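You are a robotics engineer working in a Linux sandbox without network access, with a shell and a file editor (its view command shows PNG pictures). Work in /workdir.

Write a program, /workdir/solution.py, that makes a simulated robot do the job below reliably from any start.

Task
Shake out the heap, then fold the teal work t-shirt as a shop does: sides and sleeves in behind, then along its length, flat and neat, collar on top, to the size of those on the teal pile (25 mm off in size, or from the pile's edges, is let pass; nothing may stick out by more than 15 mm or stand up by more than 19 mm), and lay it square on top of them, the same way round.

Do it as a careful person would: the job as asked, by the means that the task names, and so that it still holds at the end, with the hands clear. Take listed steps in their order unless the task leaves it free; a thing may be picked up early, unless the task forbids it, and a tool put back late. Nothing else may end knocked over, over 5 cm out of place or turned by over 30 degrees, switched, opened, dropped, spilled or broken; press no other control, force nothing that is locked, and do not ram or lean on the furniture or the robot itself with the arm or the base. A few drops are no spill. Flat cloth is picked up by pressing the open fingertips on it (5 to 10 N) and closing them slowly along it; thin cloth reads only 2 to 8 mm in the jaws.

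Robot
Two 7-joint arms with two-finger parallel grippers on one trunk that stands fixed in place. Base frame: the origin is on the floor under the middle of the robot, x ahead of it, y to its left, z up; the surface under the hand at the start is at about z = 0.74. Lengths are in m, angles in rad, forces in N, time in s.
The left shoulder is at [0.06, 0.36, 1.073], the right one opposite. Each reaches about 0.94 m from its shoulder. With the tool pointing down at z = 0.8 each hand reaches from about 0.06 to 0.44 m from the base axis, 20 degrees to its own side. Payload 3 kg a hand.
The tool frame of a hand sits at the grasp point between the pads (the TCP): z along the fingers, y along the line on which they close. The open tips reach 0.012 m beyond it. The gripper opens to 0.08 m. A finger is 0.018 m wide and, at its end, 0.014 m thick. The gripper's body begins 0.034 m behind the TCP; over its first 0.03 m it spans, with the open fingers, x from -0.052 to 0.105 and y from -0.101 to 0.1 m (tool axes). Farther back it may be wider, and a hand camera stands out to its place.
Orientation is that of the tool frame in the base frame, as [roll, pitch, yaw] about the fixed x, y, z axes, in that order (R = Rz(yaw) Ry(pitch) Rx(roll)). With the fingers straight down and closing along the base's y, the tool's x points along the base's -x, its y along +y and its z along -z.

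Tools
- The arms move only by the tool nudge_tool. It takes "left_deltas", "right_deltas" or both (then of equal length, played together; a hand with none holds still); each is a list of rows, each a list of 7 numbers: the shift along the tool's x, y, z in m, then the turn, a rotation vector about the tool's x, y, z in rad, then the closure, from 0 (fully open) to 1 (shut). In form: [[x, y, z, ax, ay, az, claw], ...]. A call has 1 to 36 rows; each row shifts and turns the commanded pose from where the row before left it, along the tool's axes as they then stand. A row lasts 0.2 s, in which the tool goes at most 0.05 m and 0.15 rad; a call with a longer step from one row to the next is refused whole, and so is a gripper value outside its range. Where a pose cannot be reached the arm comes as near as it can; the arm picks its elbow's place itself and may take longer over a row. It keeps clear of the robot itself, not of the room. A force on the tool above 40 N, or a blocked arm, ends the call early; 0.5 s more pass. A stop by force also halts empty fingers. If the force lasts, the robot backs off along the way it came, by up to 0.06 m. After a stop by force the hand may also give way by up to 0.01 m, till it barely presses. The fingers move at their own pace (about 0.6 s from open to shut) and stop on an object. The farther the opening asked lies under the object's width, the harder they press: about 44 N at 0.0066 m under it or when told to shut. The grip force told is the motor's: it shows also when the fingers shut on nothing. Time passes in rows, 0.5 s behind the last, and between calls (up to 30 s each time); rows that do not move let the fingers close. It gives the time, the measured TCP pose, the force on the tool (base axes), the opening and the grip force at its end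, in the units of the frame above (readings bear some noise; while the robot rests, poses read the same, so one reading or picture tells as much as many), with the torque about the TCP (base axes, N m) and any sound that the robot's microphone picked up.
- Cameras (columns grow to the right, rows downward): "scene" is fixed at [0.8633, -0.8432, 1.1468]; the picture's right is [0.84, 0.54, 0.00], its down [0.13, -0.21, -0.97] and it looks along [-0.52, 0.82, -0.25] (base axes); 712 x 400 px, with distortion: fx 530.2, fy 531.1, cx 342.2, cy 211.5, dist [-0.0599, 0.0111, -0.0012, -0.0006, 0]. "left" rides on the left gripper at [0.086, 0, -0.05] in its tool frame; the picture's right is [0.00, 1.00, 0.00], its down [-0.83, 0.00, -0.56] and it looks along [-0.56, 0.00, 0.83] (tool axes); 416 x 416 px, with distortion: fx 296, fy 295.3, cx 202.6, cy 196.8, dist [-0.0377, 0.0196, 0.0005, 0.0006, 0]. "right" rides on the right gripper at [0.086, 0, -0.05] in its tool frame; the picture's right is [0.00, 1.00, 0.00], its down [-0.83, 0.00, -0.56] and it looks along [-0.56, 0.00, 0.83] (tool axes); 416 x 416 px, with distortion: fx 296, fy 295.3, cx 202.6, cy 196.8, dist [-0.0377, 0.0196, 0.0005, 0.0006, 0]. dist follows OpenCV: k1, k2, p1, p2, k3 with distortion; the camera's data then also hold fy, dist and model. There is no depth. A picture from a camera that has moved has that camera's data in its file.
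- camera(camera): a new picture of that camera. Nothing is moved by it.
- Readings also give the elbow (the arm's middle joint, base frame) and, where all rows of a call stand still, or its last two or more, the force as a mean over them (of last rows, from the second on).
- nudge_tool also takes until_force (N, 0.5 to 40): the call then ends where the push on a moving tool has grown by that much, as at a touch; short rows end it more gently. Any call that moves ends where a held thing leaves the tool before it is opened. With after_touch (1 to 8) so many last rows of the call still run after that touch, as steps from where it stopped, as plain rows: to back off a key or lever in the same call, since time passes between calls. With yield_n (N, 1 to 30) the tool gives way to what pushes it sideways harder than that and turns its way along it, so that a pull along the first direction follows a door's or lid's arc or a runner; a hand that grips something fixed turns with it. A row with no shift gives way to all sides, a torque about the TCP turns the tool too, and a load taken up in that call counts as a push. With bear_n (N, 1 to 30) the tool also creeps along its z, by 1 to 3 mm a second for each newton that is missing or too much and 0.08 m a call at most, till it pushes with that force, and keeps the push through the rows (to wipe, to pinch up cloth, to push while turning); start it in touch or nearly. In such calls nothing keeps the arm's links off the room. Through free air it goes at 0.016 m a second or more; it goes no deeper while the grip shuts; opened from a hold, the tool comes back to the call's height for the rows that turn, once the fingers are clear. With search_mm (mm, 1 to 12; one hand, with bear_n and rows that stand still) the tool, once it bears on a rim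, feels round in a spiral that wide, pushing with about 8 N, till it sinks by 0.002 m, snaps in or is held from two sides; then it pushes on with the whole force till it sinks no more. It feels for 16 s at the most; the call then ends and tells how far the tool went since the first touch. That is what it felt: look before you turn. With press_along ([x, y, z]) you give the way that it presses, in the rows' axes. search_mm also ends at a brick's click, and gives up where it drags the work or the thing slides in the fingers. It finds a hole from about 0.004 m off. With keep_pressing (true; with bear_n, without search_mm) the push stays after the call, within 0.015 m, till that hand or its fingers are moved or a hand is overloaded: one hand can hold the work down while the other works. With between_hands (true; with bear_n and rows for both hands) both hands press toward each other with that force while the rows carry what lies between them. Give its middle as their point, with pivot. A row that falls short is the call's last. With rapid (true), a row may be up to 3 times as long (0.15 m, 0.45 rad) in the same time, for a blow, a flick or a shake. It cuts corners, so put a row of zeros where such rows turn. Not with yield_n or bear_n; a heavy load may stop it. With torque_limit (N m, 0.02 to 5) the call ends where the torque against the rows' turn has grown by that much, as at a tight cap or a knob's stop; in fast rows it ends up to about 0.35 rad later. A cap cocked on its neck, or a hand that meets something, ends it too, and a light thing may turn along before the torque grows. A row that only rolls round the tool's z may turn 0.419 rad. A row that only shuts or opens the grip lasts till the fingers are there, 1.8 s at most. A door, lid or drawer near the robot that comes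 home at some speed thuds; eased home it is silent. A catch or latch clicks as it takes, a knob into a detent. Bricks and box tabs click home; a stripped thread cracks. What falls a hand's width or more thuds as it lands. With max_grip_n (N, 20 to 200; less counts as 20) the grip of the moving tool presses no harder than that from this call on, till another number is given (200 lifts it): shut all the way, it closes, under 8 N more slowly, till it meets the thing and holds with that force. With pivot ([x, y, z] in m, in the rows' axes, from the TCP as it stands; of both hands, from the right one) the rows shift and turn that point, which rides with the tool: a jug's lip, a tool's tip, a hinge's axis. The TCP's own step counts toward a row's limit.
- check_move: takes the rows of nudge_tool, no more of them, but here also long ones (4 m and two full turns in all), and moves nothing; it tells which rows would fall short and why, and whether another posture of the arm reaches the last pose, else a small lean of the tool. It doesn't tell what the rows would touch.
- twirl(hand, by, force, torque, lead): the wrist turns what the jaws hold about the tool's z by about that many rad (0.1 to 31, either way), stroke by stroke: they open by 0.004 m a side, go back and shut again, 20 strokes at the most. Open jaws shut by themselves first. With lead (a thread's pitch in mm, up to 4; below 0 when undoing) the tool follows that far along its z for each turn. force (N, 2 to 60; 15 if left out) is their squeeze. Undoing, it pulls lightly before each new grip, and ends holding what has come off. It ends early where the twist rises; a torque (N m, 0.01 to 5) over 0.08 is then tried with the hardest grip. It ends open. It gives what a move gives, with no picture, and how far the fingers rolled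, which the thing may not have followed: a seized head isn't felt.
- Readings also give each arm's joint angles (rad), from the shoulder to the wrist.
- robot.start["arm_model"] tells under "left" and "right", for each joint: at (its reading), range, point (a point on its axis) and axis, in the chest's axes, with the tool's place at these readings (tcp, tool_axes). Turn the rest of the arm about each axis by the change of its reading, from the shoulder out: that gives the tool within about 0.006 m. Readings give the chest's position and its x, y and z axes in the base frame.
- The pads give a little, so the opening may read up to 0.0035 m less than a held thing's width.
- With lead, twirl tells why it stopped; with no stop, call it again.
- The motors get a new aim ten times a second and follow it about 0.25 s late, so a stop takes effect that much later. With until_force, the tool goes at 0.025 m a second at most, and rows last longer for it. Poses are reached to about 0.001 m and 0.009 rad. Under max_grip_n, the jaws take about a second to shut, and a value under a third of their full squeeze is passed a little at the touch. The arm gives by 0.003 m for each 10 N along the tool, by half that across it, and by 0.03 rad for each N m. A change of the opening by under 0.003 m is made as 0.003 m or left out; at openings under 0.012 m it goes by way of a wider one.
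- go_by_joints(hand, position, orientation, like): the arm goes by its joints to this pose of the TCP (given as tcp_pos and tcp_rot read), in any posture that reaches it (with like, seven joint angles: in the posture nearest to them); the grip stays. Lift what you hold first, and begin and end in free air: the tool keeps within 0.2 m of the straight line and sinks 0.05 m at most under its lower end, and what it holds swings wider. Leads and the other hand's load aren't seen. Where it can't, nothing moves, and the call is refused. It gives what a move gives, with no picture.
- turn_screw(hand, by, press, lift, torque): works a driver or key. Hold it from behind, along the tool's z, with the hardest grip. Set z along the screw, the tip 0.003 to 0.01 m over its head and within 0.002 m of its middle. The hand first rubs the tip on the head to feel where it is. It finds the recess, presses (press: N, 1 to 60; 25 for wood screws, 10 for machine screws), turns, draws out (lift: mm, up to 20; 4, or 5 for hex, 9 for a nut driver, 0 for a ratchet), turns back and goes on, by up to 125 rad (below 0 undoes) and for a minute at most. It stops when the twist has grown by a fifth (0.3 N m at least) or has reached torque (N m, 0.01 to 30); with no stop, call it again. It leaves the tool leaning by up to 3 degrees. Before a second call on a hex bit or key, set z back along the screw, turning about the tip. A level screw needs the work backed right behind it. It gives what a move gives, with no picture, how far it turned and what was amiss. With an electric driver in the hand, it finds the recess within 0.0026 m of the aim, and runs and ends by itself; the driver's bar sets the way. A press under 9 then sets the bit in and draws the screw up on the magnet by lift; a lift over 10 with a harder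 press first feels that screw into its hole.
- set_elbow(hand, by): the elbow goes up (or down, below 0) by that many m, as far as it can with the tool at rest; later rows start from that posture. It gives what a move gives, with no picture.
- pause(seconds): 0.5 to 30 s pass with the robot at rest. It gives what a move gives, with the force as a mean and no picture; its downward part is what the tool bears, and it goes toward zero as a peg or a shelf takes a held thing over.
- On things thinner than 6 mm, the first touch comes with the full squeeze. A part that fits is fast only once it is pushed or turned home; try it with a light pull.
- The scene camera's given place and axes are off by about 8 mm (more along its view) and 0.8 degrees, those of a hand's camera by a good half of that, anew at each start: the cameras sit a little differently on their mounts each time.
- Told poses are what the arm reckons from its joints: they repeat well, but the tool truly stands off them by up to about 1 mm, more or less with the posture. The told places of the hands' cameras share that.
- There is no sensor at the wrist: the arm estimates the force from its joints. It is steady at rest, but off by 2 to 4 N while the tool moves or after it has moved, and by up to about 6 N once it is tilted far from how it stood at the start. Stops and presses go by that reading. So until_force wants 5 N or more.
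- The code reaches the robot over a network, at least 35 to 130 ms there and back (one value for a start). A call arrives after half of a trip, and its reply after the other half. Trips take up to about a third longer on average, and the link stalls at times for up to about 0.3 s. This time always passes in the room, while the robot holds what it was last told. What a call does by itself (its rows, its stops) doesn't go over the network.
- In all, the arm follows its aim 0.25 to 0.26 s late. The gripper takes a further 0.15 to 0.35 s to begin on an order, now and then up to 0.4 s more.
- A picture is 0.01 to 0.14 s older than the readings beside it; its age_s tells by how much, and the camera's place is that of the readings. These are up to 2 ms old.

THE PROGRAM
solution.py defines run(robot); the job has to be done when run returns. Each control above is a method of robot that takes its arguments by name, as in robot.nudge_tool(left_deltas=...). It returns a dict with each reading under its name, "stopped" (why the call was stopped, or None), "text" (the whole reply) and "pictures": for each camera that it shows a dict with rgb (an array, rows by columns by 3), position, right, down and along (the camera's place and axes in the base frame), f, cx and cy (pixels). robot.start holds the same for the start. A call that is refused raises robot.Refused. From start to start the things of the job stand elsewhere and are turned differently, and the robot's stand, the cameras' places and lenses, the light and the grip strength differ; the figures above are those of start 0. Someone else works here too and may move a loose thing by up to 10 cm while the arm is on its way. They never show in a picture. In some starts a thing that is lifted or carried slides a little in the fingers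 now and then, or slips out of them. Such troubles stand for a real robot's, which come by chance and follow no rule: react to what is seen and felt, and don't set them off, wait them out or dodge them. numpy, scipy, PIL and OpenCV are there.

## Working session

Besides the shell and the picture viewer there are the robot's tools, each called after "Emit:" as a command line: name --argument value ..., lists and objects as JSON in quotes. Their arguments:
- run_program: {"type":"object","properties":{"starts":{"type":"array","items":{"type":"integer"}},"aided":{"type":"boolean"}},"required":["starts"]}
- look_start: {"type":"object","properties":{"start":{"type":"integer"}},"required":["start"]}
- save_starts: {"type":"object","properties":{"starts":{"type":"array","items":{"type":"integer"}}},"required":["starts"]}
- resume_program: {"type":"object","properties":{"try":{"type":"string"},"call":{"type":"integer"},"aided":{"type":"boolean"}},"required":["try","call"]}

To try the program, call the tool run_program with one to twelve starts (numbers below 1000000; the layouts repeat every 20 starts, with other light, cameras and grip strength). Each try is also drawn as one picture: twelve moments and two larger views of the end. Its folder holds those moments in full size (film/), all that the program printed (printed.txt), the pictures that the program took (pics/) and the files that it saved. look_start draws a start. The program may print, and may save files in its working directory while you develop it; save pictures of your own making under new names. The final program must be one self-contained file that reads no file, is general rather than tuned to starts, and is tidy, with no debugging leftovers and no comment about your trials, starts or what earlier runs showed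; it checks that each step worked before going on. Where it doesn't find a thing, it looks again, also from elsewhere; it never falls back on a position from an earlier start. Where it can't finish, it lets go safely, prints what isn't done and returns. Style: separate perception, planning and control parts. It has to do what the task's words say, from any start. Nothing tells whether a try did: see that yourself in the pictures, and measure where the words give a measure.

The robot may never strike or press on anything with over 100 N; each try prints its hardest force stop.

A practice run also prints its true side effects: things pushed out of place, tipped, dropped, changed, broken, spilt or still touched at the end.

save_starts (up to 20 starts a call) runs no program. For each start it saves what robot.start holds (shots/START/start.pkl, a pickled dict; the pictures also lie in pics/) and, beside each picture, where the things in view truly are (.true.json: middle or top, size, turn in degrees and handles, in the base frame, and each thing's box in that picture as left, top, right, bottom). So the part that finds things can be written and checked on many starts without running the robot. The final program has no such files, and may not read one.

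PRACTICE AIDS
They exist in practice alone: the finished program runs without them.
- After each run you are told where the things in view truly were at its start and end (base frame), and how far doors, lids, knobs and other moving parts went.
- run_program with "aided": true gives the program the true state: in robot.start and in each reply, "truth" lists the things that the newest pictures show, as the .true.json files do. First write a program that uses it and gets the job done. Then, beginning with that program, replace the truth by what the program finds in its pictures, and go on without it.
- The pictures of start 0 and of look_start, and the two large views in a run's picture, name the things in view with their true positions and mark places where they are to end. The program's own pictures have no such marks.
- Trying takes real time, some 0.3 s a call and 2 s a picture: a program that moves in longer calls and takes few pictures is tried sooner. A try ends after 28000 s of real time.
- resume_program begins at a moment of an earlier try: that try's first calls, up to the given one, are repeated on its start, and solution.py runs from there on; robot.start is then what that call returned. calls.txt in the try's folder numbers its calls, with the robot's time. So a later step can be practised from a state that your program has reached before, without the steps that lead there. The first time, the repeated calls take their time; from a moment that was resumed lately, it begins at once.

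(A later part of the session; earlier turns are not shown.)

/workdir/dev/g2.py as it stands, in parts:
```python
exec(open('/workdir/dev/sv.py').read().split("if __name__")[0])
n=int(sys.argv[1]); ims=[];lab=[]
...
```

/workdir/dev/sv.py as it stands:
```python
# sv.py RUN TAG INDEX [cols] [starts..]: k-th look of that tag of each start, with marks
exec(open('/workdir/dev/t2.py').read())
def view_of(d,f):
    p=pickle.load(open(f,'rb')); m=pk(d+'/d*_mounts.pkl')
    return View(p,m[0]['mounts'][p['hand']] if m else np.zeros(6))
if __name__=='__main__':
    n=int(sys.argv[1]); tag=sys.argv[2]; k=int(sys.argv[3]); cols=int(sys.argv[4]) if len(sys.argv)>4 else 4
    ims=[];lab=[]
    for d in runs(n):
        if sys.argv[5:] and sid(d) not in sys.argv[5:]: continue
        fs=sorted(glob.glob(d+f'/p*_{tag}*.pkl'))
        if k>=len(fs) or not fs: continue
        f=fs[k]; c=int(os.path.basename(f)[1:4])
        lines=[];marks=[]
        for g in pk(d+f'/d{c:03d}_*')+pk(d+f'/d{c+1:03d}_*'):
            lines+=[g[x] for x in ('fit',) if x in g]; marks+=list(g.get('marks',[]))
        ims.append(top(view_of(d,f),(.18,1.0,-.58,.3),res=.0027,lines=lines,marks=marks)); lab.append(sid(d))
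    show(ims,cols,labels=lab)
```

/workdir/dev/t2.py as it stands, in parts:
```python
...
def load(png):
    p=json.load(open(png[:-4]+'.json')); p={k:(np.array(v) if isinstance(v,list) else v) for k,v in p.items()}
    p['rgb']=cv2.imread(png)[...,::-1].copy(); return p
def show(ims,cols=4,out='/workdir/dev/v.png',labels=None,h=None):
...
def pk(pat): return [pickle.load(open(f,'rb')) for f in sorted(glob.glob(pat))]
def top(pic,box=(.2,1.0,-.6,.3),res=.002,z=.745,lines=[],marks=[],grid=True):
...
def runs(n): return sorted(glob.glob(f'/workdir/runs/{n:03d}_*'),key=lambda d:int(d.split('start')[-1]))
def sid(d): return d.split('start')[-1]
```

View /workdir/dev/v.png

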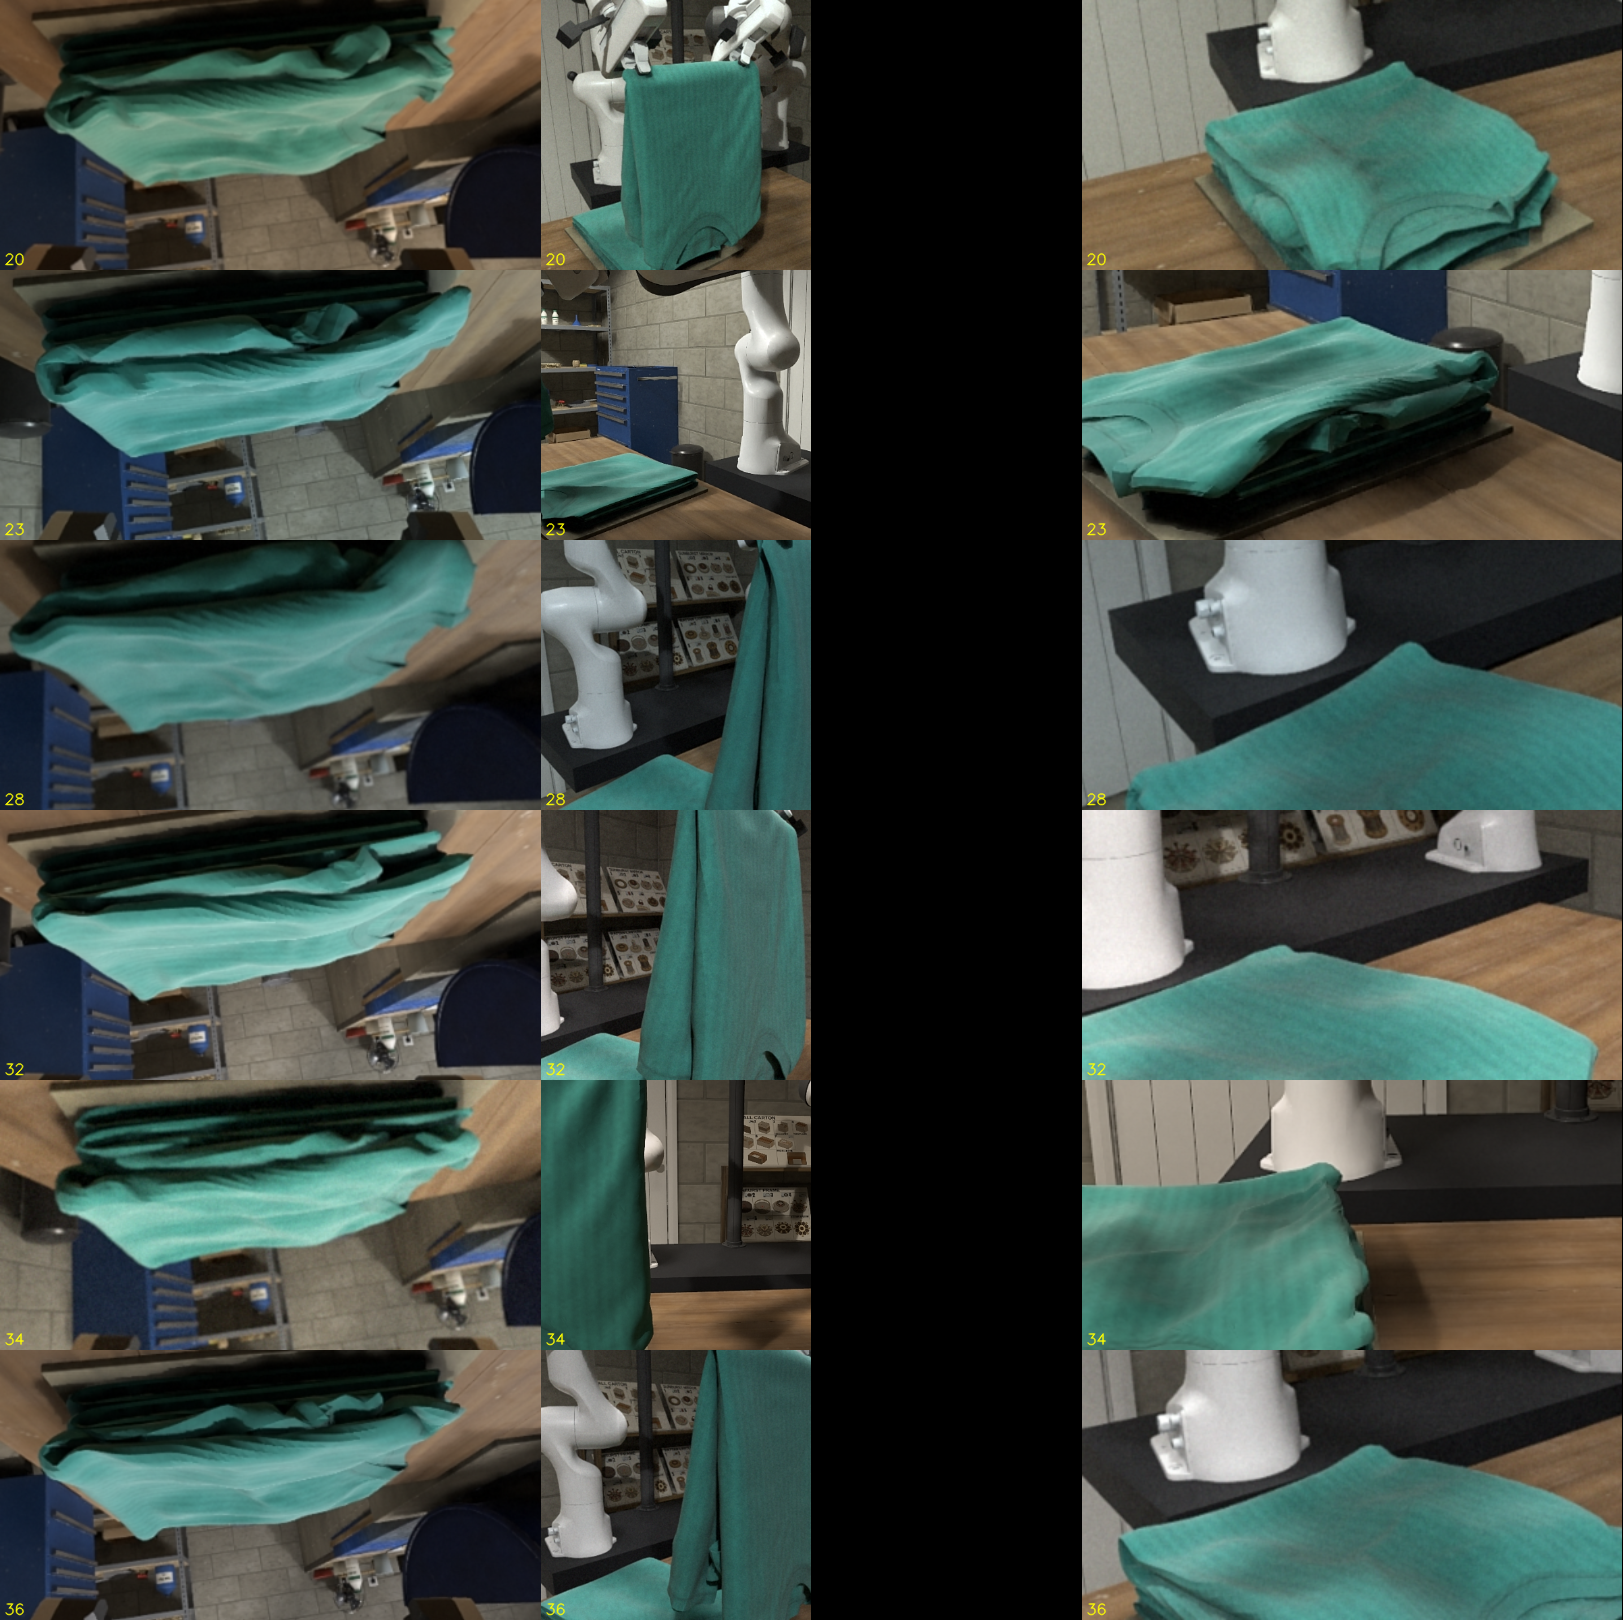

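```bash
cd /workdir; for s in 22 24 27 29 37; do echo "=== $s"; grep -B9 "TROUBLE" runs/030_start$s/log.txt | grep -v "\* shirt\|hem?" | cut -c1-200; done
```

```text
=== 22
#121 press<pinch t=318.5 real=3430  
    l p=[0.77  0.041 0.757] F=[-0.3, 0.1, 4.1] w=0.0497 q=[0.3, 1.2, 0.3, 0.9, -0.3, 1.0, -0.9] 
    r p=[ 0.795 -0.188  0.759] F=[-1.5, -0.6, 4.3] w=0.0492 q=[0.1, 1.1, 0.2, 1.2, -0.2, 0.9, -1.3]
#122 pinch<fold_length t=324.1 real=3490  
    l p=[0.771 0.041 0.757] F=[-0.9, -0.5, 6.9] w=0.005 q=[0.3, 1.2, 0.3, 0.9, -0.3, 1.0, -0.9] 
    r p=[ 0.795 -0.187  0.758] F=[-0.5, 0.3, 7.0] w=0.0079 q=[0.1, 1.1, 0.2, 1.2, -0.3, 0.9, -1.3]
#123 fold_length<run t=327.4 real=3544 stopped in row 14 (left hand): the force on the tool passed its limit at 40 N (the readings are from after the stop); the commanded pose is now the measured one 
    l p=[0.438 0.006 0.858] F=[-1.7, 0.3, -0.3] w=0.0041 q=[0.3, 0.3, 0.5, 2.3, -0.3, 0.6, -0.5] 
    r p=[ 0.464 -0.227  0.86 ] F=[-0.2, -0.5, 0.0] w=0.0079 q=[-0.1, 0.1, 0.4, 2.6, -0.1, 0.4, -1.3]
  * TROUBLE stopped in row 14 (left hand): the force on the tool passed its limit at 40 N (the readings are from after the stop); the commanded pose is now the measured one
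--
#153 take_sleeves<open_out t=403.3 real=4323  
    l p=[0.35  0.401 1.151] F=[0.2, -1.4, 0.2] w=0.0799 q=[0.0, -0.9, -0.1, 2.6, -0.1, 1.4, 0.1]
  * tip right [ 0.374 -0.489] [-0.111  0.994]
#154 pinch<pinch_tip t=404.9 real=4329  
    r p=[ 0.372 -0.47   0.763] F=[-0.9, 0.1, 0.7] w=0.0504 q=[-0.4, 0.3, -0.0, 2.9, -0.4, -0.0, -0.1]
#155 press<pinch t=405.9 real=4341  
    r p=[ 0.372 -0.47   0.757] F=[-1.3, -1.0, 1.2] w=0.0504 q=[-0.4, 0.3, -0.1, 2.9, -0.4, -0.0, -0.1]
#156 pinch<pinch_tip t=407.5 real=4355  
    r p=[ 0.372 -0.47   0.757] F=[-1.7, 0.1, 0.9] w=0.0 q=[-0.4, 0.3, -0.1, 2.9, -0.4, -0.0, -0.1]
  * TROUBLE the right hand holds no cloth
=== 24
#70 fold_side<fold_sides t=182.4 real=2105  
    l p=[0.701 0.13  1.25 ] F=[2.0, -2.0, 0.5] w=0.0783 q=[0.4, 0.3, -0.1, 1.2, 0.0, 1.5, -2.7] 
    r p=[ 0.398 -0.17   1.001] F=[1.1, -1.0, 0.4] w=0.0795 q=[1.5, -0.7, -1.0, 2.7, -0.7, 1.0, -2.6]
#71 pinch<fold_side t=185.4 real=2114  
    r p=[0.4   0.139 0.763] F=[1.2, 0.3, 3.7] w=0.0495 q=[2.9, -1.4, -2.0, 2.1, -2.1, 0.9, -2.1]
#72 press<pinch t=186.4 real=2128  
    r p=[0.402 0.139 0.761] F=[-1.2, -0.6, 2.2] w=0.0495 q=[2.9, -1.4, -2.0, 2.1, -2.1, 0.9, -2.1]
#73 pinch<fold_side t=192.0 real=2226  
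    r p=[0.402 0.143 0.758] F=[-0.2, 0.0, 7.3] w=0.0 q=[2.9, -1.4, -2.0, 2.1, -2.1, 0.9, -2.1]
  * TROUBLE the right hand holds no cloth
--
#97 take_sleeves<open_out t=257.9 real=3082  
    l p=[0.351 0.401 1.15 ] F=[1.1, -2.9, 0.0] w=0.0801 q=[0.7, -1.1, -0.5, 2.6, -0.5, 1.5, 0.5]
  * tip right [ 0.609 -0.282] [-0.943  0.333]
#98 pinch<pinch_tip t=261.2 real=3090  
    r p=[ 0.59  -0.276  0.762] F=[1.1, 0.6, 1.0] w=0.0501 q=[0.7, 0.6, -0.5, 2.2, 0.7, 0.5, -1.6]
#99 press<pinch t=262.2 real=3095  
    r p=[ 0.589 -0.276  0.759] F=[0.5, 0.5, 1.3] w=0.0501 q=[0.7, 0.7, -0.5, 2.2, 0.7, 0.5, -1.6]
#100 pinch<pinch_tip t=263.7 real=3106  
    r p=[ 0.589 -0.276  0.759] F=[0.7, 0.6, 1.0] w=0.0 q=[0.7, 0.7, -0.5, 2.2, 0.7, 0.5, -1.6]
  * TROUBLE the right hand holds no cloth
--
#105 camera right {'own_corners': [[0.62, -0.28, 0.742], [0.417, -0.455, 0.746], [0.674, -0.121, 0.749], [0.412, 0.205, 0.714]], 'neck': [0.43, 0.172, 0.742], 'top_z': 0.794, 'lies_open': 0.41}
  * tip right [ 0.612 -0.28 ] [-0.952  0.305]
#106 pinch<pinch_tip t=276.2 real=3135  
    r p=[ 0.59  -0.272  0.761] F=[0.6, 0.7, 2.5] w=0.0501 q=[0.2, 0.6, 0.0, 2.2, 0.0, 0.4, -1.1]
#107 press<pinch t=277.2 real=3139  
    r p=[ 0.59  -0.272  0.759] F=[2.1, -0.7, 1.9] w=0.0501 q=[0.2, 0.6, 0.0, 2.2, 0.0, 0.4, -1.1]
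#108 pinch<pinch_tip t=278.6 real=3148  
    r p=[ 0.59  -0.271  0.758] F=[1.5, -0.7, 1.9] w=0.0 q=[0.2, 0.6, 0.0, 2.2, 0.0, 0.4, -1.1]
  * TROUBLE the right hand holds no cloth
--
#114 camera right {'own_corners': [[0.62, -0.28, 0.742], [0.417, -0.455, 0.746], [0.674, -0.121, 0.749], [0.412, 0.205, 0.714]], 'neck': [0.43, 0.172, 0.742], 'top_z': 0.794, 'lies_open': 0.41}
  * tip right [ 0.612 -0.278] [-0.962  0.275]
#115 pinch<pinch_tip t=291.2 real=3178  
    r p=[ 0.59  -0.272  0.762] F=[-0.4, 1.1, 1.7] w=0.0495 q=[0.1, 0.6, 0.0, 2.2, -0.0, 0.4, -1.1]
#116 press<pinch t=292.2 real=3187  
    r p=[ 0.589 -0.272  0.759] F=[0.4, 1.5, 0.4] w=0.0495 q=[0.1, 0.6, 0.0, 2.2, -0.0, 0.4, -1.1]
#117 pinch<pinch_tip t=293.6 real=3201  
    r p=[ 0.59  -0.272  0.757] F=[0.8, 2.6, 0.9] w=0.0 q=[0.1, 0.6, 0.0, 2.2, -0.0, 0.4, -1.1]
  * TROUBLE the right hand holds no cloth
=== 27
#118 take_sleeves<open_out t=303.4 real=3729  
    l p=[0.35 0.4  1.15] F=[-1.4, -1.3, -0.1] w=0.08 q=[2.2, 1.0, -2.6, 2.6, 0.4, 1.5, -0.5]
  * tip right [ 0.705 -0.31 ] [-0.825  0.565]
#119 pinch<pinch_tip t=306.3 real=3736  
    r p=[ 0.688 -0.298  0.762] F=[-2.2, 0.3, 0.1] w=0.0502 q=[2.5, -1.0, -2.3, 1.8, -1.0, 0.8, -0.3]
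#120 press<pinch t=307.2 real=3744  
    r p=[ 0.688 -0.299  0.756] F=[-1.1, 1.2, 1.7] w=0.0502 q=[2.5, -1.0, -2.3, 1.8, -1.0, 0.8, -0.3]
#121 pinch<pinch_tip t=312.8 real=3794  
    r p=[ 0.688 -0.298  0.754] F=[-2.0, 2.9, 7.4] w=0.0043 q=[2.5, -1.0, -2.3, 1.8, -1.0, 0.8, -0.3]
  * TROUBLE the shirt does not open
--
    l p=[ 0.442 -0.392  0.76 ] F=[-1.3, 0.0, 4.9] w=0.0064 q=[1.2, 1.2, -0.1, 1.1, 0.2, 0.3, -3.2]
#170 fold_side<fold_sides t=445.1 real=4748  
    l p=[ 0.436 -0.377  0.785] F=[-2.0, 0.0, -2.1] w=0.0064 q=[1.1, 1.2, 0.0, 1.3, 0.1, -0.3, -3.3]
#171 pinch<fold_side t=448.3 real=4780  
    r p=[ 0.909 -0.264  0.762] F=[-2.0, 0.4, 1.0] w=0.0354 q=[0.1, 1.3, -0.0, 0.9, 0.1, 0.4, -3.2]
#172 press<pinch t=449.2 real=4789  
    r p=[ 0.91  -0.264  0.76 ] F=[-1.9, 1.5, 3.1] w=0.0354 q=[0.1, 1.3, -0.0, 0.9, 0.1, 0.4, -3.2]
#173 pinch<fold_side t=451.4 real=4808  
    r p=[ 0.913 -0.264  0.758] F=[-2.1, -0.6, 7.6] w=0.0014 q=[0.1, 1.3, -0.0, 0.9, 0.1, 0.4, -3.2]
  * TROUBLE the right hand holds no cloth
=== 29
#32 take_sleeves<open_out t=64.6 real=779  
    l p=[0.349 0.399 1.15 ] F=[0.4, -0.8, -0.8] w=0.08 q=[0.5, -1.0, -0.5, 2.6, -0.4, 1.5, 0.4]
  * tip right [ 0.372 -0.5  ] [-0.02  1.  ]
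#33 pinch<pinch_tip t=66.9 real=788  
    r p=[ 0.371 -0.481  0.763] F=[0.3, -0.5, 4.3] w=0.0499 q=[0.2, 0.3, -0.3, 2.8, 1.1, 0.1, -1.2]
#34 press<pinch t=67.8 real=803  
    r p=[ 0.371 -0.48   0.761] F=[0.6, 0.3, 2.9] w=0.0499 q=[0.2, 0.3, -0.3, 2.8, 1.1, 0.1, -1.2]
#35 pinch<pinch_tip t=69.2 real=827  
    r p=[ 0.371 -0.48   0.761] F=[0.6, 0.3, 2.8] w=0.0 q=[0.2, 0.3, -0.3, 2.8, 1.1, 0.1, -1.2]
  * TROUBLE the right hand holds no cloth
--
#163 pinch<lay_on_pile t=418.9 real=4309  
    l p=[0.548 0.028 0.765] F=[1.9, 0.8, 1.3] w=0.049 q=[-0.1, 0.8, 0.7, 2.1, 1.0, 0.1, -2.0] 
    r p=[ 0.579 -0.229  0.764] F=[-0.1, -1.0, 3.7] w=0.049 q=[-0.2, 0.6, 0.4, 2.2, -0.5, 0.4, -1.1]
#164 press<pinch t=419.8 real=4326  
    l p=[0.548 0.026 0.763] F=[0.9, 1.8, 4.1] w=0.049 q=[-0.1, 0.8, 0.7, 2.1, 1.0, 0.1, -2.0] 
    r p=[ 0.579 -0.229  0.762] F=[0.5, -0.7, 3.3] w=0.049 q=[-0.2, 0.6, 0.4, 2.2, -0.5, 0.4, -1.1]
#165 pinch<lay_on_pile t=421.6 real=4357  
    l p=[0.548 0.025 0.763] F=[0.4, 2.6, 6.2] w=0.0 q=[-0.1, 0.8, 0.7, 2.1, 1.0, 0.1, -2.0] 
    r p=[ 0.58  -0.23   0.763] F=[-0.4, 0.0, 6.9] w=0.0061 q=[-0.2, 0.6, 0.4, 2.2, -0.5, 0.4, -1.1]
  * TROUBLE the left hand holds no cloth
=== 37
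#78 pinch<shake_and_lay t=201.4 real=2598  
    l p=[0.754 0.087 0.763] F=[0.6, 0.6, -0.3] w=0.051 q=[0.2, 1.1, 0.2, 1.3, -0.2, 0.9, -2.7] 
    r p=[ 0.718 -0.351  0.763] F=[-0.4, -0.7, 0.3] w=0.0496 q=[0.2, 0.8, -0.1, 1.7, 0.2, 0.6, -3.2]
#79 press<pinch t=202.3 real=2610  
    l p=[0.754 0.087 0.757] F=[-0.2, 1.0, -0.4] w=0.051 q=[0.2, 1.1, 0.2, 1.2, -0.2, 0.8, -2.7] 
    r p=[ 0.718 -0.351  0.757] F=[-0.5, -0.6, 0.3] w=0.0496 q=[0.2, 0.8, -0.1, 1.7, 0.2, 0.6, -3.2]
#80 pinch<shake_and_lay t=207.9 real=2686  
    l p=[0.754 0.087 0.756] F=[-3.0, 1.2, 7.1] w=0.0034 q=[0.2, 1.1, 0.2, 1.2, -0.2, 0.8, -2.7] 
    r p=[ 0.719 -0.35   0.754] F=[-1.7, -0.4, 6.7] w=0.0014 q=[0.1, 0.8, -0.1, 1.7, 0.2, 0.6, -3.2]
  * TROUBLE the right hand holds no cloth
--
  * push [ 0.501 -0.743] 9.130 [ 0.493 -0.417] 9.000 [83.618, 99.000]
#135 push_board<stack t=363.4 real=3958  
    r p=[ 0.48  -0.933  0.76 ] F=[-1.5, 0.0, -1.6] w=0.0801 q=[-1.0, 1.0, 0.0, 1.3, 0.0, 1.0, -2.7]
#136 press<touch_down t=365.2 real=3960  
    r p=[ 0.481 -0.931  0.753] F=[-1.5, 1.9, 6.8] w=0.0798 q=[-1.0, 1.0, 0.0, 1.3, 0.0, 1.0, -2.7]
#137 push_board<stack t=366.0 real=3962  
    r p=[ 0.481 -0.931  0.753] F=[-1.9, 2.2, 5.0] w=0.0798 q=[-1.0, 1.0, 0.0, 1.3, 0.0, 1.0, -2.7]
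#138 push_board<stack t=370.6 real=3971 stopped in row 20 (right hand): the force on the tool passed its limit at 40 N (the readings are from after the stop); the commanded pose is now the measured on
    r p=[ 0.429 -0.746  0.754] F=[-1.2, 0.0, -0.9] w=0.0801 q=[-0.9, 0.6, 0.1, 2.2, 0.2, 0.5, -2.4]
  * TROUBLE stopped in row 20 (right hand): the force on the tool passed its limit at 40 N (the readings are from after the stop); the commanded pose is now the measured one
```

```bash
cd /workdir; grep -A3 "^#123 " runs/030_start22/log.txt | cut -c1-600; grep -A6 "^#138 " runs/030_start37/log.txt | cut -c1-600; sed -n '120,125p' runs/030_start22/calls.txt | cut -c1-400; ls runs/030_start22 runs/030_start22/film; grep -B2 -A12 "^#121 " runs/030_start22/log.txt | head -30 | cut -c1-220;  for s in 20 23 28 32 34 36 29 37; do grep -A2 "fold_length<run" runs/030_start$s/log.txt | cut -c1-150; done
```

```text
#123 fold_length<run t=327.4 real=3544 stopped in row 14 (left hand): the force on the tool passed its limit at 40 N (the readings are from after the stop); the commanded pose is now the measured one 
    l p=[0.438 0.006 0.858] F=[-1.7, 0.3, -0.3] w=0.0041 q=[0.3, 0.3, 0.5, 2.3, -0.3, 0.6, -0.5] 
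    r p=[ 0.464 -0.227  0.86 ] F=[-0.2, -0.5, 0.0] w=0.0079 q=[-0.1, 0.1, 0.4, 2.6, -0.1, 0.4, -1.3]
  * TROUBLE stopped in row 14 (left hand): the force on the tool passed its limit at 40 N (the readings are from after the stop); the commanded pose is now the measured one
#138 push_board<stack t=370.6 real=3971 stopped in row 20 (right hand): the force on the tool passed its limit at 40 N (the readings are from after the stop); the commanded pose is now the measured one 
    r p=[ 0.429 -0.746  0.754] F=[-1.2, 0.0, -0.9] w=0.0801 q=[-0.9, 0.6, 0.1, 2.2, 0.2, 0.5, -2.4]
  * TROUBLE stopped in row 20 (right hand): the force on the tool passed its limit at 40 N (the readings are from after the stop); the commanded pose is now the measured one
#139 let_go<put_down t=373.0 real=3974  
    l p=[0.47  0.009 1.408] F=[0.7, 0.8, 2.0] w=0.0501 q=[0.4, 0.5, 0.6, 0.4, 0.0, 2.3, 0.9] 
    r p=[ 0.429 -0.745  0.817] F=[-0.6, 0.2, -0.4] w=0.0501 q=[-0.9, 0.4, 0.1, 2.2, 0.2, 0.6, -2.4]
    NOTE left hand out of reach, approached as far as the arm can: row 7 (row 7: the arm is stretched; short by 0.006 m and 0.0 rad)
120 317.5 s nudge_tool
121 318.5 s nudge_tool
122 324.1 s nudge_tool
123 327.4 s nudge_tool
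124 329.8 s nudge_tool
125 333.2 s nudge_tool
runs/030_start22:
calls.txt
d012_01_mounts.pkl
d015_02_shirt.pkl
d015_03_tip.pkl
d023_04_shirt.pkl
d023_05_tip.pkl
d031_06_shirt.pkl
d033_07_tip.pkl
d040_08_shirt.pkl
d040_09_tip.pkl
d048_10_shirt.pkl
d050_11_tip.pkl
d057_12_shirt.pkl
d057_13_tip.pkl
d065_14_shirt.pkl
d065_15_tip.pkl
d077_16_shirt.pkl
d077_17_hem.pkl
d089_18_shirt.pkl
d089_19_grips.pkl
d104_20_shirt.pkl
d104_21_grips.pkl
d119_22_shirt.pkl
d127_23_shirt.pkl
d127_24_tip.pkl
d134_25_shirt.pkl
d134_26_tip.pkl
d143_27_shirt.pkl
d143_28_tip.pkl
d151_29_shirt.pkl
d153_30_tip.pkl
d160_31_shirt.pkl
d160_32_tip.pkl
d168_33_shirt.pkl
d168_34_tip.pkl
d176_35_shirt.pkl
d176_36_tip.pkl
film
film.png
log.txt
p002_calibrate_left.pkl
p003_calibrate_right.pkl
p005_calibrate_left.pkl
p006_calibrate_right.pkl
p008_calibrate_left.pkl
p009_calibrate_right.pkl
p011_calibrate_left.pkl
p012_calibrate_right.pkl
p014_survey_left.pkl
p015_survey_right.pkl
p021_hang_right.pkl
p023_take_lowest_right.pkl
p031_lay_diagonal_right.pkl
p038_hang_left.pkl
p040_take_lowest_left.pkl
p048_lay_diagonal_left.pkl
p055_hang_left.pkl
p057_take_lowest_left.pkl
p065_lay_diagonal_left.pkl
p076_survey_left.pkl
p077_survey_right.pkl
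p088_survey_left.pkl
p089_survey_right.pkl
p103_survey_left.pkl
p104_survey_right.pkl
p118_survey_left.pkl
p119_survey_right.pkl
p126_survey_left.pkl
p127_survey_right.pkl
p132_hang_right.pkl
p134_take_lowest_right.pkl
p141_hang_left.pkl
p143_take_lowest_left.pkl
p151_lay_diagonal_left.pkl
p159_survey_left.pkl
p160_survey_right.pkl
p166_hang_right.pkl
p168_take_lowest_right.pkl
p176_lay_diagonal_right.pkl
pics
printed.txt
solution.py

runs/030_start22/film:
00_0s.png
01_37s.png
02_62s.png
03_87s.png
04_106s.png
05_135s.png
06_166s.png
07_215s.png
08_258s.png
09_330s.png
10_389s.png
11_473s.png
    l p=[0.77  0.041 0.762] F=[0.4, -0.5, 0.7] w=0.0497 q=[0.3, 1.2, 0.3, 0.9, -0.3, 1.0, -0.9] 
    r p=[ 0.795 -0.188  0.763] F=[-0.5, -0.3, 0.7] w=0.0494 q=[0.1, 1.1, 0.2, 1.2, -0.2, 0.9, -1.3]
#121 press<pinch t=318.5 real=3430  
    l p=[0.77  0.041 0.757] F=[-0.3, 0.1, 4.1] w=0.0497 q=[0.3, 1.2, 0.3, 0.9, -0.3, 1.0, -0.9] 
    r p=[ 0.795 -0.188  0.759] F=[-1.5, -0.6, 4.3] w=0.0492 q=[0.1, 1.1, 0.2, 1.2, -0.2, 0.9, -1.3]
#122 pinch<fold_length t=324.1 real=3490  
    l p=[0.771 0.041 0.757] F=[-0.9, -0.5, 6.9] w=0.005 q=[0.3, 1.2, 0.3, 0.9, -0.3, 1.0, -0.9] 
    r p=[ 0.795 -0.187  0.758] F=[-0.5, 0.3, 7.0] w=0.0079 q=[0.1, 1.1, 0.2, 1.2, -0.3, 0.9, -1.3]
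#123 fold_length<run t=327.4 real=3544 stopped in row 14 (left hand): the force on the tool passed its limit at 40 N (the readings are from after the stop); the commanded pose is now the measured one 
    l p=[0.438 0.006 0.858] F=[-1.7, 0.3, -0.3] w=0.0041 q=[0.3, 0.3, 0.5, 2.3, -0.3, 0.6, -0.5] 
    r p=[ 0.464 -0.227  0.86 ] F=[-0.2, -0.5, 0.0] w=0.0079 q=[-0.1, 0.1, 0.4, 2.6, -0.1, 0.4, -1.3]
  * TROUBLE stopped in row 14 (left hand): the force on the tool passed its limit at 40 N (the readings are from after the stop); the commanded pose is now the measured one
#124 let_go<put_down t=329.8 real=3611  
    l p=[0.438 0.006 1.008] F=[-0.4, 1.0, -0.1] w=0.0499 q=[0.2, -0.0, 0.6, 2.3, 0.0, 0.9, -0.7] 
    r p=[ 0.464 -0.227  1.01 ] F=[-1.3, -0.1, -1.3] w=0.0502 q=[-0.0, -0.3, 0.3, 2.6, 0.1, 0.9, -1.5]
#87 fold_length<run t=227.2 real=2809  
    l p=[0.387 0.007 0.788] F=[0.1, -1.4, -0.3] w=0.0055 q=[0.8, 0.4, 0.0, 2.4, -0.0, 0.3, -0.6] 
    r p=[ 0.409 -0.226  0.786] F=[1.2, -1.1, 1.2] w=0.0073 q=[0.1, 0.2, 0.2, 2.8, -0.3, 0.2, -1.1]
#91 fold_length<run t=221.6 real=2599  
    l p=[0.379 0.002 0.788] F=[1.0, 0.5, 3.8] w=0.0024 q=[0.8, 0.4, 0.0, 2.4, -0.0, 0.3, -0.6] 
    r p=[ 0.404 -0.24   0.786] F=[1.0, -1.9, 1.6] w=0.0028 q=[0.0, 0.2, 0.2, 2.8, -0.3, 0.1, -1.1]
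#87 fold_length<run t=221.8 real=2514  
    l p=[ 0.369 -0.013  0.788] F=[1.4, -1.7, 2.6] w=0.005 q=[0.8, 0.4, 0.0, 2.4, -0.0, 0.3, -0.5] 
    r p=[ 0.411 -0.262  0.787] F=[1.0, 1.7, 0.0] w=0.0065 q=[-0.0, 0.2, 0.2, 2.8, -0.3, 0.1, -1.3]
#87 fold_length<run t=241.2 real=2737  
    l p=[ 0.383 -0.001  0.786] F=[-0.5, 1.9, 1.8] w=0.0065 q=[0.7, 0.4, 0.1, 2.4, -0.2, 0.3, -0.5] 
    r p=[ 0.409 -0.238  0.787] F=[-0.4, 0.7, -0.6] w=0.0062 q=[-0.0, 0.2, 0.2, 2.8, -0.4, 0.1, -1.1]
#124 fold_length<run t=337.2 real=3904  
    l p=[ 0.377 -0.001  0.788] F=[0.0, 0.6, -2.9] w=0.006 q=[0.4, 0.4, 0.4, 2.4, -0.4, 0.4, -0.3] 
    r p=[ 0.407 -0.229  0.787] F=[1.5, -0.1, 0.8] w=0.0027 q=[0.1, 0.2, 0.2, 2.8, -0.3, 0.2, -1.1]
#87 fold_length<run t=222.0 real=2667  
    l p=[ 0.366 -0.011  0.789] F=[-0.3, -0.5, 0.4] w=0.0042 q=[0.9, 0.4, 0.0, 2.4, -0.0, 0.3, -0.5] 
    r p=[ 0.404 -0.24   0.789] F=[-0.4, 0.0, -0.2] w=0.0039 q=[0.1, 0.2, 0.2, 2.8, -0.3, 0.2, -1.2]
#147 fold_length<run t=383.8 real=4214  
    l p=[ 0.373 -0.002  0.787] F=[0.5, 0.1, 1.3] w=0.0049 q=[0.4, 0.4, 0.3, 2.4, -0.4, 0.3, -0.3] 
    r p=[ 0.408 -0.25   0.79 ] F=[0.2, 0.0, 2.9] w=0.0026 q=[-0.0, 0.2, 0.3, 2.8, -0.4, 0.2, -1.1]
#130 fold_length<run t=352.4 real=3910  
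    l p=[0.323 0.013 0.787] F=[0.5, 0.5, 1.4] w=0.0064 q=[0.4, 0.4, 0.4, 2.6, -0.5, 0.3, -0.2] 
    r p=[ 0.351 -0.228  0.786] F=[-0.2, 0.7, 0.3] w=0.0042 q=[0.2, 0.2, 0.2, 2.9, -0.4, 0.1, -1.0]
```

View /workdir/runs/030_start37/film.png

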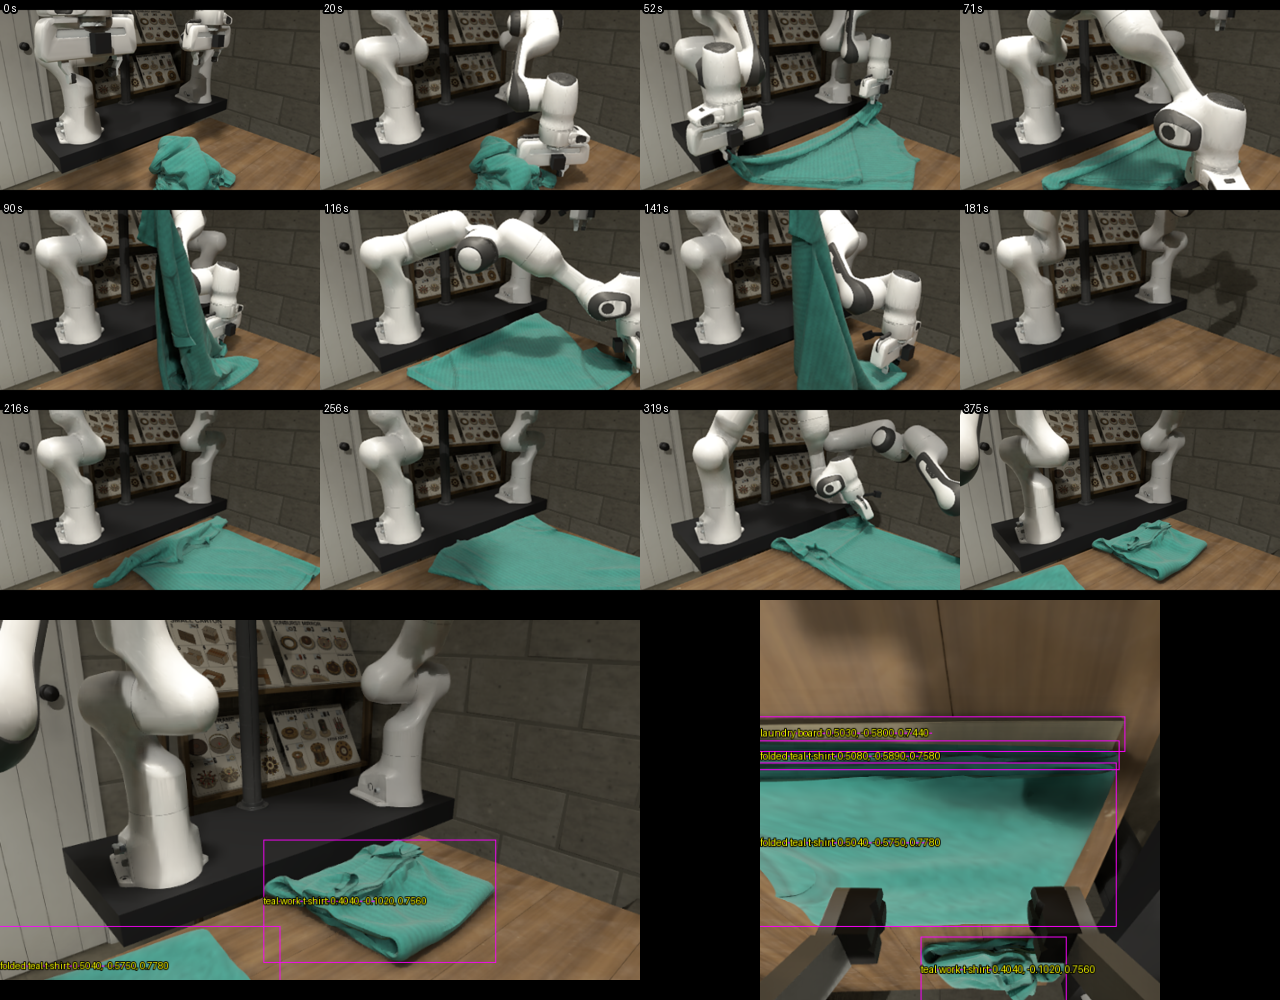

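```bash
cd /workdir; cat > dev/g3.py <<'E'
# opening rounds
exec(open('/workdir/dev/sv.py').read().split("if __name__")[0])
n=int(sys.argv[1]); ims=[];lab=[]; N=int(sys.argv[2])
def marks_after(d,f):
    c=int(os.path.basename(f)[1:4]); m=[]
    for k in range(3):
        for g in pk(d+f'/d{c+k:03d}_*tip*'): m+=list(g['marks'])
    return m[:1]
def truth_marks(im,f,box,res):
    t=[q for q in pickle.load(open(f,'rb'))['truth'] if 'work' in q['name']]
    if t:
        for name,p in zip('h H s S n'.split(),t[0]['own_corners']+[t[0]['neck']]):
            if p[2]<.86: cv2.putText(im,name,(int((p[1]-box[2])/res)-3,int((p[0]-box[0])/res)+3),0,.45,(255,60,60),1,cv2.LINE_AA)
    return im
for d in runs(n):
    if sid(d) not in sys.argv[3:]: continue
    H=sorted(glob.glob(d+'/p*_hang_*.pkl')); T=sorted(glob.glob(d+'/p*_take_lowest_*.pkl')); D=sorted(glob.glob(d+'/p*_lay_diagonal_*.pkl'))
    for k in range(N):
        box=(.24,.9,-.56,.3); res=.003
        if k<len(D):
            ims+=[cv2.resize(pickle.load(open(H[k],'rb'))['rgb'],(220,220))]+[truth_marks(top(view_of(d,f),box,res=res,marks=marks_after(d,f),grid=False),f,box,res) for f in (T[k],D[k])]
        else: ims+=[np.zeros((10,10,3),np.uint8)]*3
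        lab+=[sid(d)+'.%d'%k]*3
show(ims,6,labels=lab)
E
python3 dev/g3.py 30 4 25 27 29; for s in 25 27 29 24 28; do grep -A1 -B1 "\* length" runs/030_start$s/log.txt | grep -A1 "camera" | cut -c1-200 | head -8; done
```

```text
#21 camera left {'own_corners': [[0.477, -0.135, 0.864], [0.583, -0.082, 1.088], [0.529, -0.138, 1.574], [0.579, -0.059, 0.961]], 'neck': [0.58, -0.204, 1.293], 'top_z': 1.617, 'lies_open': 0.06}
  * length right 0.690
--
#38 camera left {'own_corners': [[0.562, -0.108, 1.201], [0.534, -0.128, 1.61], [0.534, -0.08, 1.046], [0.548, 0.015, 0.878]], 'neck': [0.477, -0.244, 0.934], 'top_z': 1.616, 'lies_open': 0.11}
  * length right 0.770
--
#55 camera left {'own_corners': [[0.545, -0.174, 0.819], [0.559, -0.102, 1.051], [0.533, -0.136, 1.612], [0.554, -0.028, 0.911]], 'neck': [0.578, -0.183, 1.238], 'top_z': 1.614, 'lies_open': 0.08}
  * length right 0.742
#21 camera left {'own_corners': [[0.488, -0.182, 0.869], [0.555, -0.066, 1.086], [0.523, -0.14, 1.58], [0.518, -0.05, 0.959]], 'neck': [0.607, -0.169, 1.286], 'top_z': 1.617, 'lies_open': 0.07}
  * length right 0.690
--
#38 camera left {'own_corners': [[0.614, -0.195, 1.187], [0.544, -0.131, 1.622], [0.541, -0.207, 1.098], [0.481, -0.005, 0.899]], 'neck': [0.588, -0.161, 0.969], 'top_z': 1.631, 'lies_open': 0.1}
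  * length right 0.722
--
#55 camera left {'own_corners': [[0.488, -0.179, 0.808], [0.525, -0.199, 1.041], [0.544, -0.134, 1.6], [0.615, -0.106, 0.9]], 'neck': [0.538, -0.229, 1.237], 'top_z': 1.611, 'lies_open': 0.09}
  * length right 0.710
#20 camera left {'own_corners': [[0.458, -0.084, 0.87], [0.59, -0.129, 1.084], [0.524, -0.14, 1.578], [0.599, -0.083, 0.965]], 'neck': [0.519, -0.208, 1.296], 'top_z': 1.619, 'lies_open': 0.07}
  * length right 0.694
--
#44 camera left {'own_corners': [[0.503, -0.14, 0.819], [0.478, -0.095, 1.059], [0.543, -0.146, 1.606], [0.602, -0.093, 0.913]], 'neck': [0.541, -0.221, 1.251], 'top_z': 1.614, 'lies_open': 0.07}
  * length right 0.710
--
#61 camera left {'own_corners': [[0.569, -0.13, 1.172], [0.532, -0.144, 1.546], [0.562, -0.211, 1.149], [0.626, -0.057, 0.915]], 'neck': [0.478, -0.18, 1.002], 'top_z': 1.618, 'lies_open': 0.1}
  * length right 0.698
#21 camera left {'own_corners': [[0.46, -0.104, 0.87], [0.599, -0.125, 1.088], [0.52, -0.14, 1.574], [0.586, -0.081, 0.975]], 'neck': [0.536, -0.204, 1.307], 'top_z': 1.62, 'lies_open': 0.07}
  * length right 0.686
--
#85 camera left {'own_corners': [[0.499, -0.156, 1.26], [0.524, -0.141, 1.605], [0.537, -0.096, 1.08], [0.617, -0.161, 0.916]], 'neck': [0.466, -0.157, 0.974], 'top_z': 1.623, 'lies_open': 0.09}
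  * length right 0.674
#20 camera left {'own_corners': [[0.459, -0.083, 0.855], [0.592, -0.131, 1.074], [0.529, -0.142, 1.575], [0.602, -0.093, 0.952]], 'neck': [0.516, -0.209, 1.283], 'top_z': 1.613, 'lies_open': 0.07}
  * length right 0.698
```

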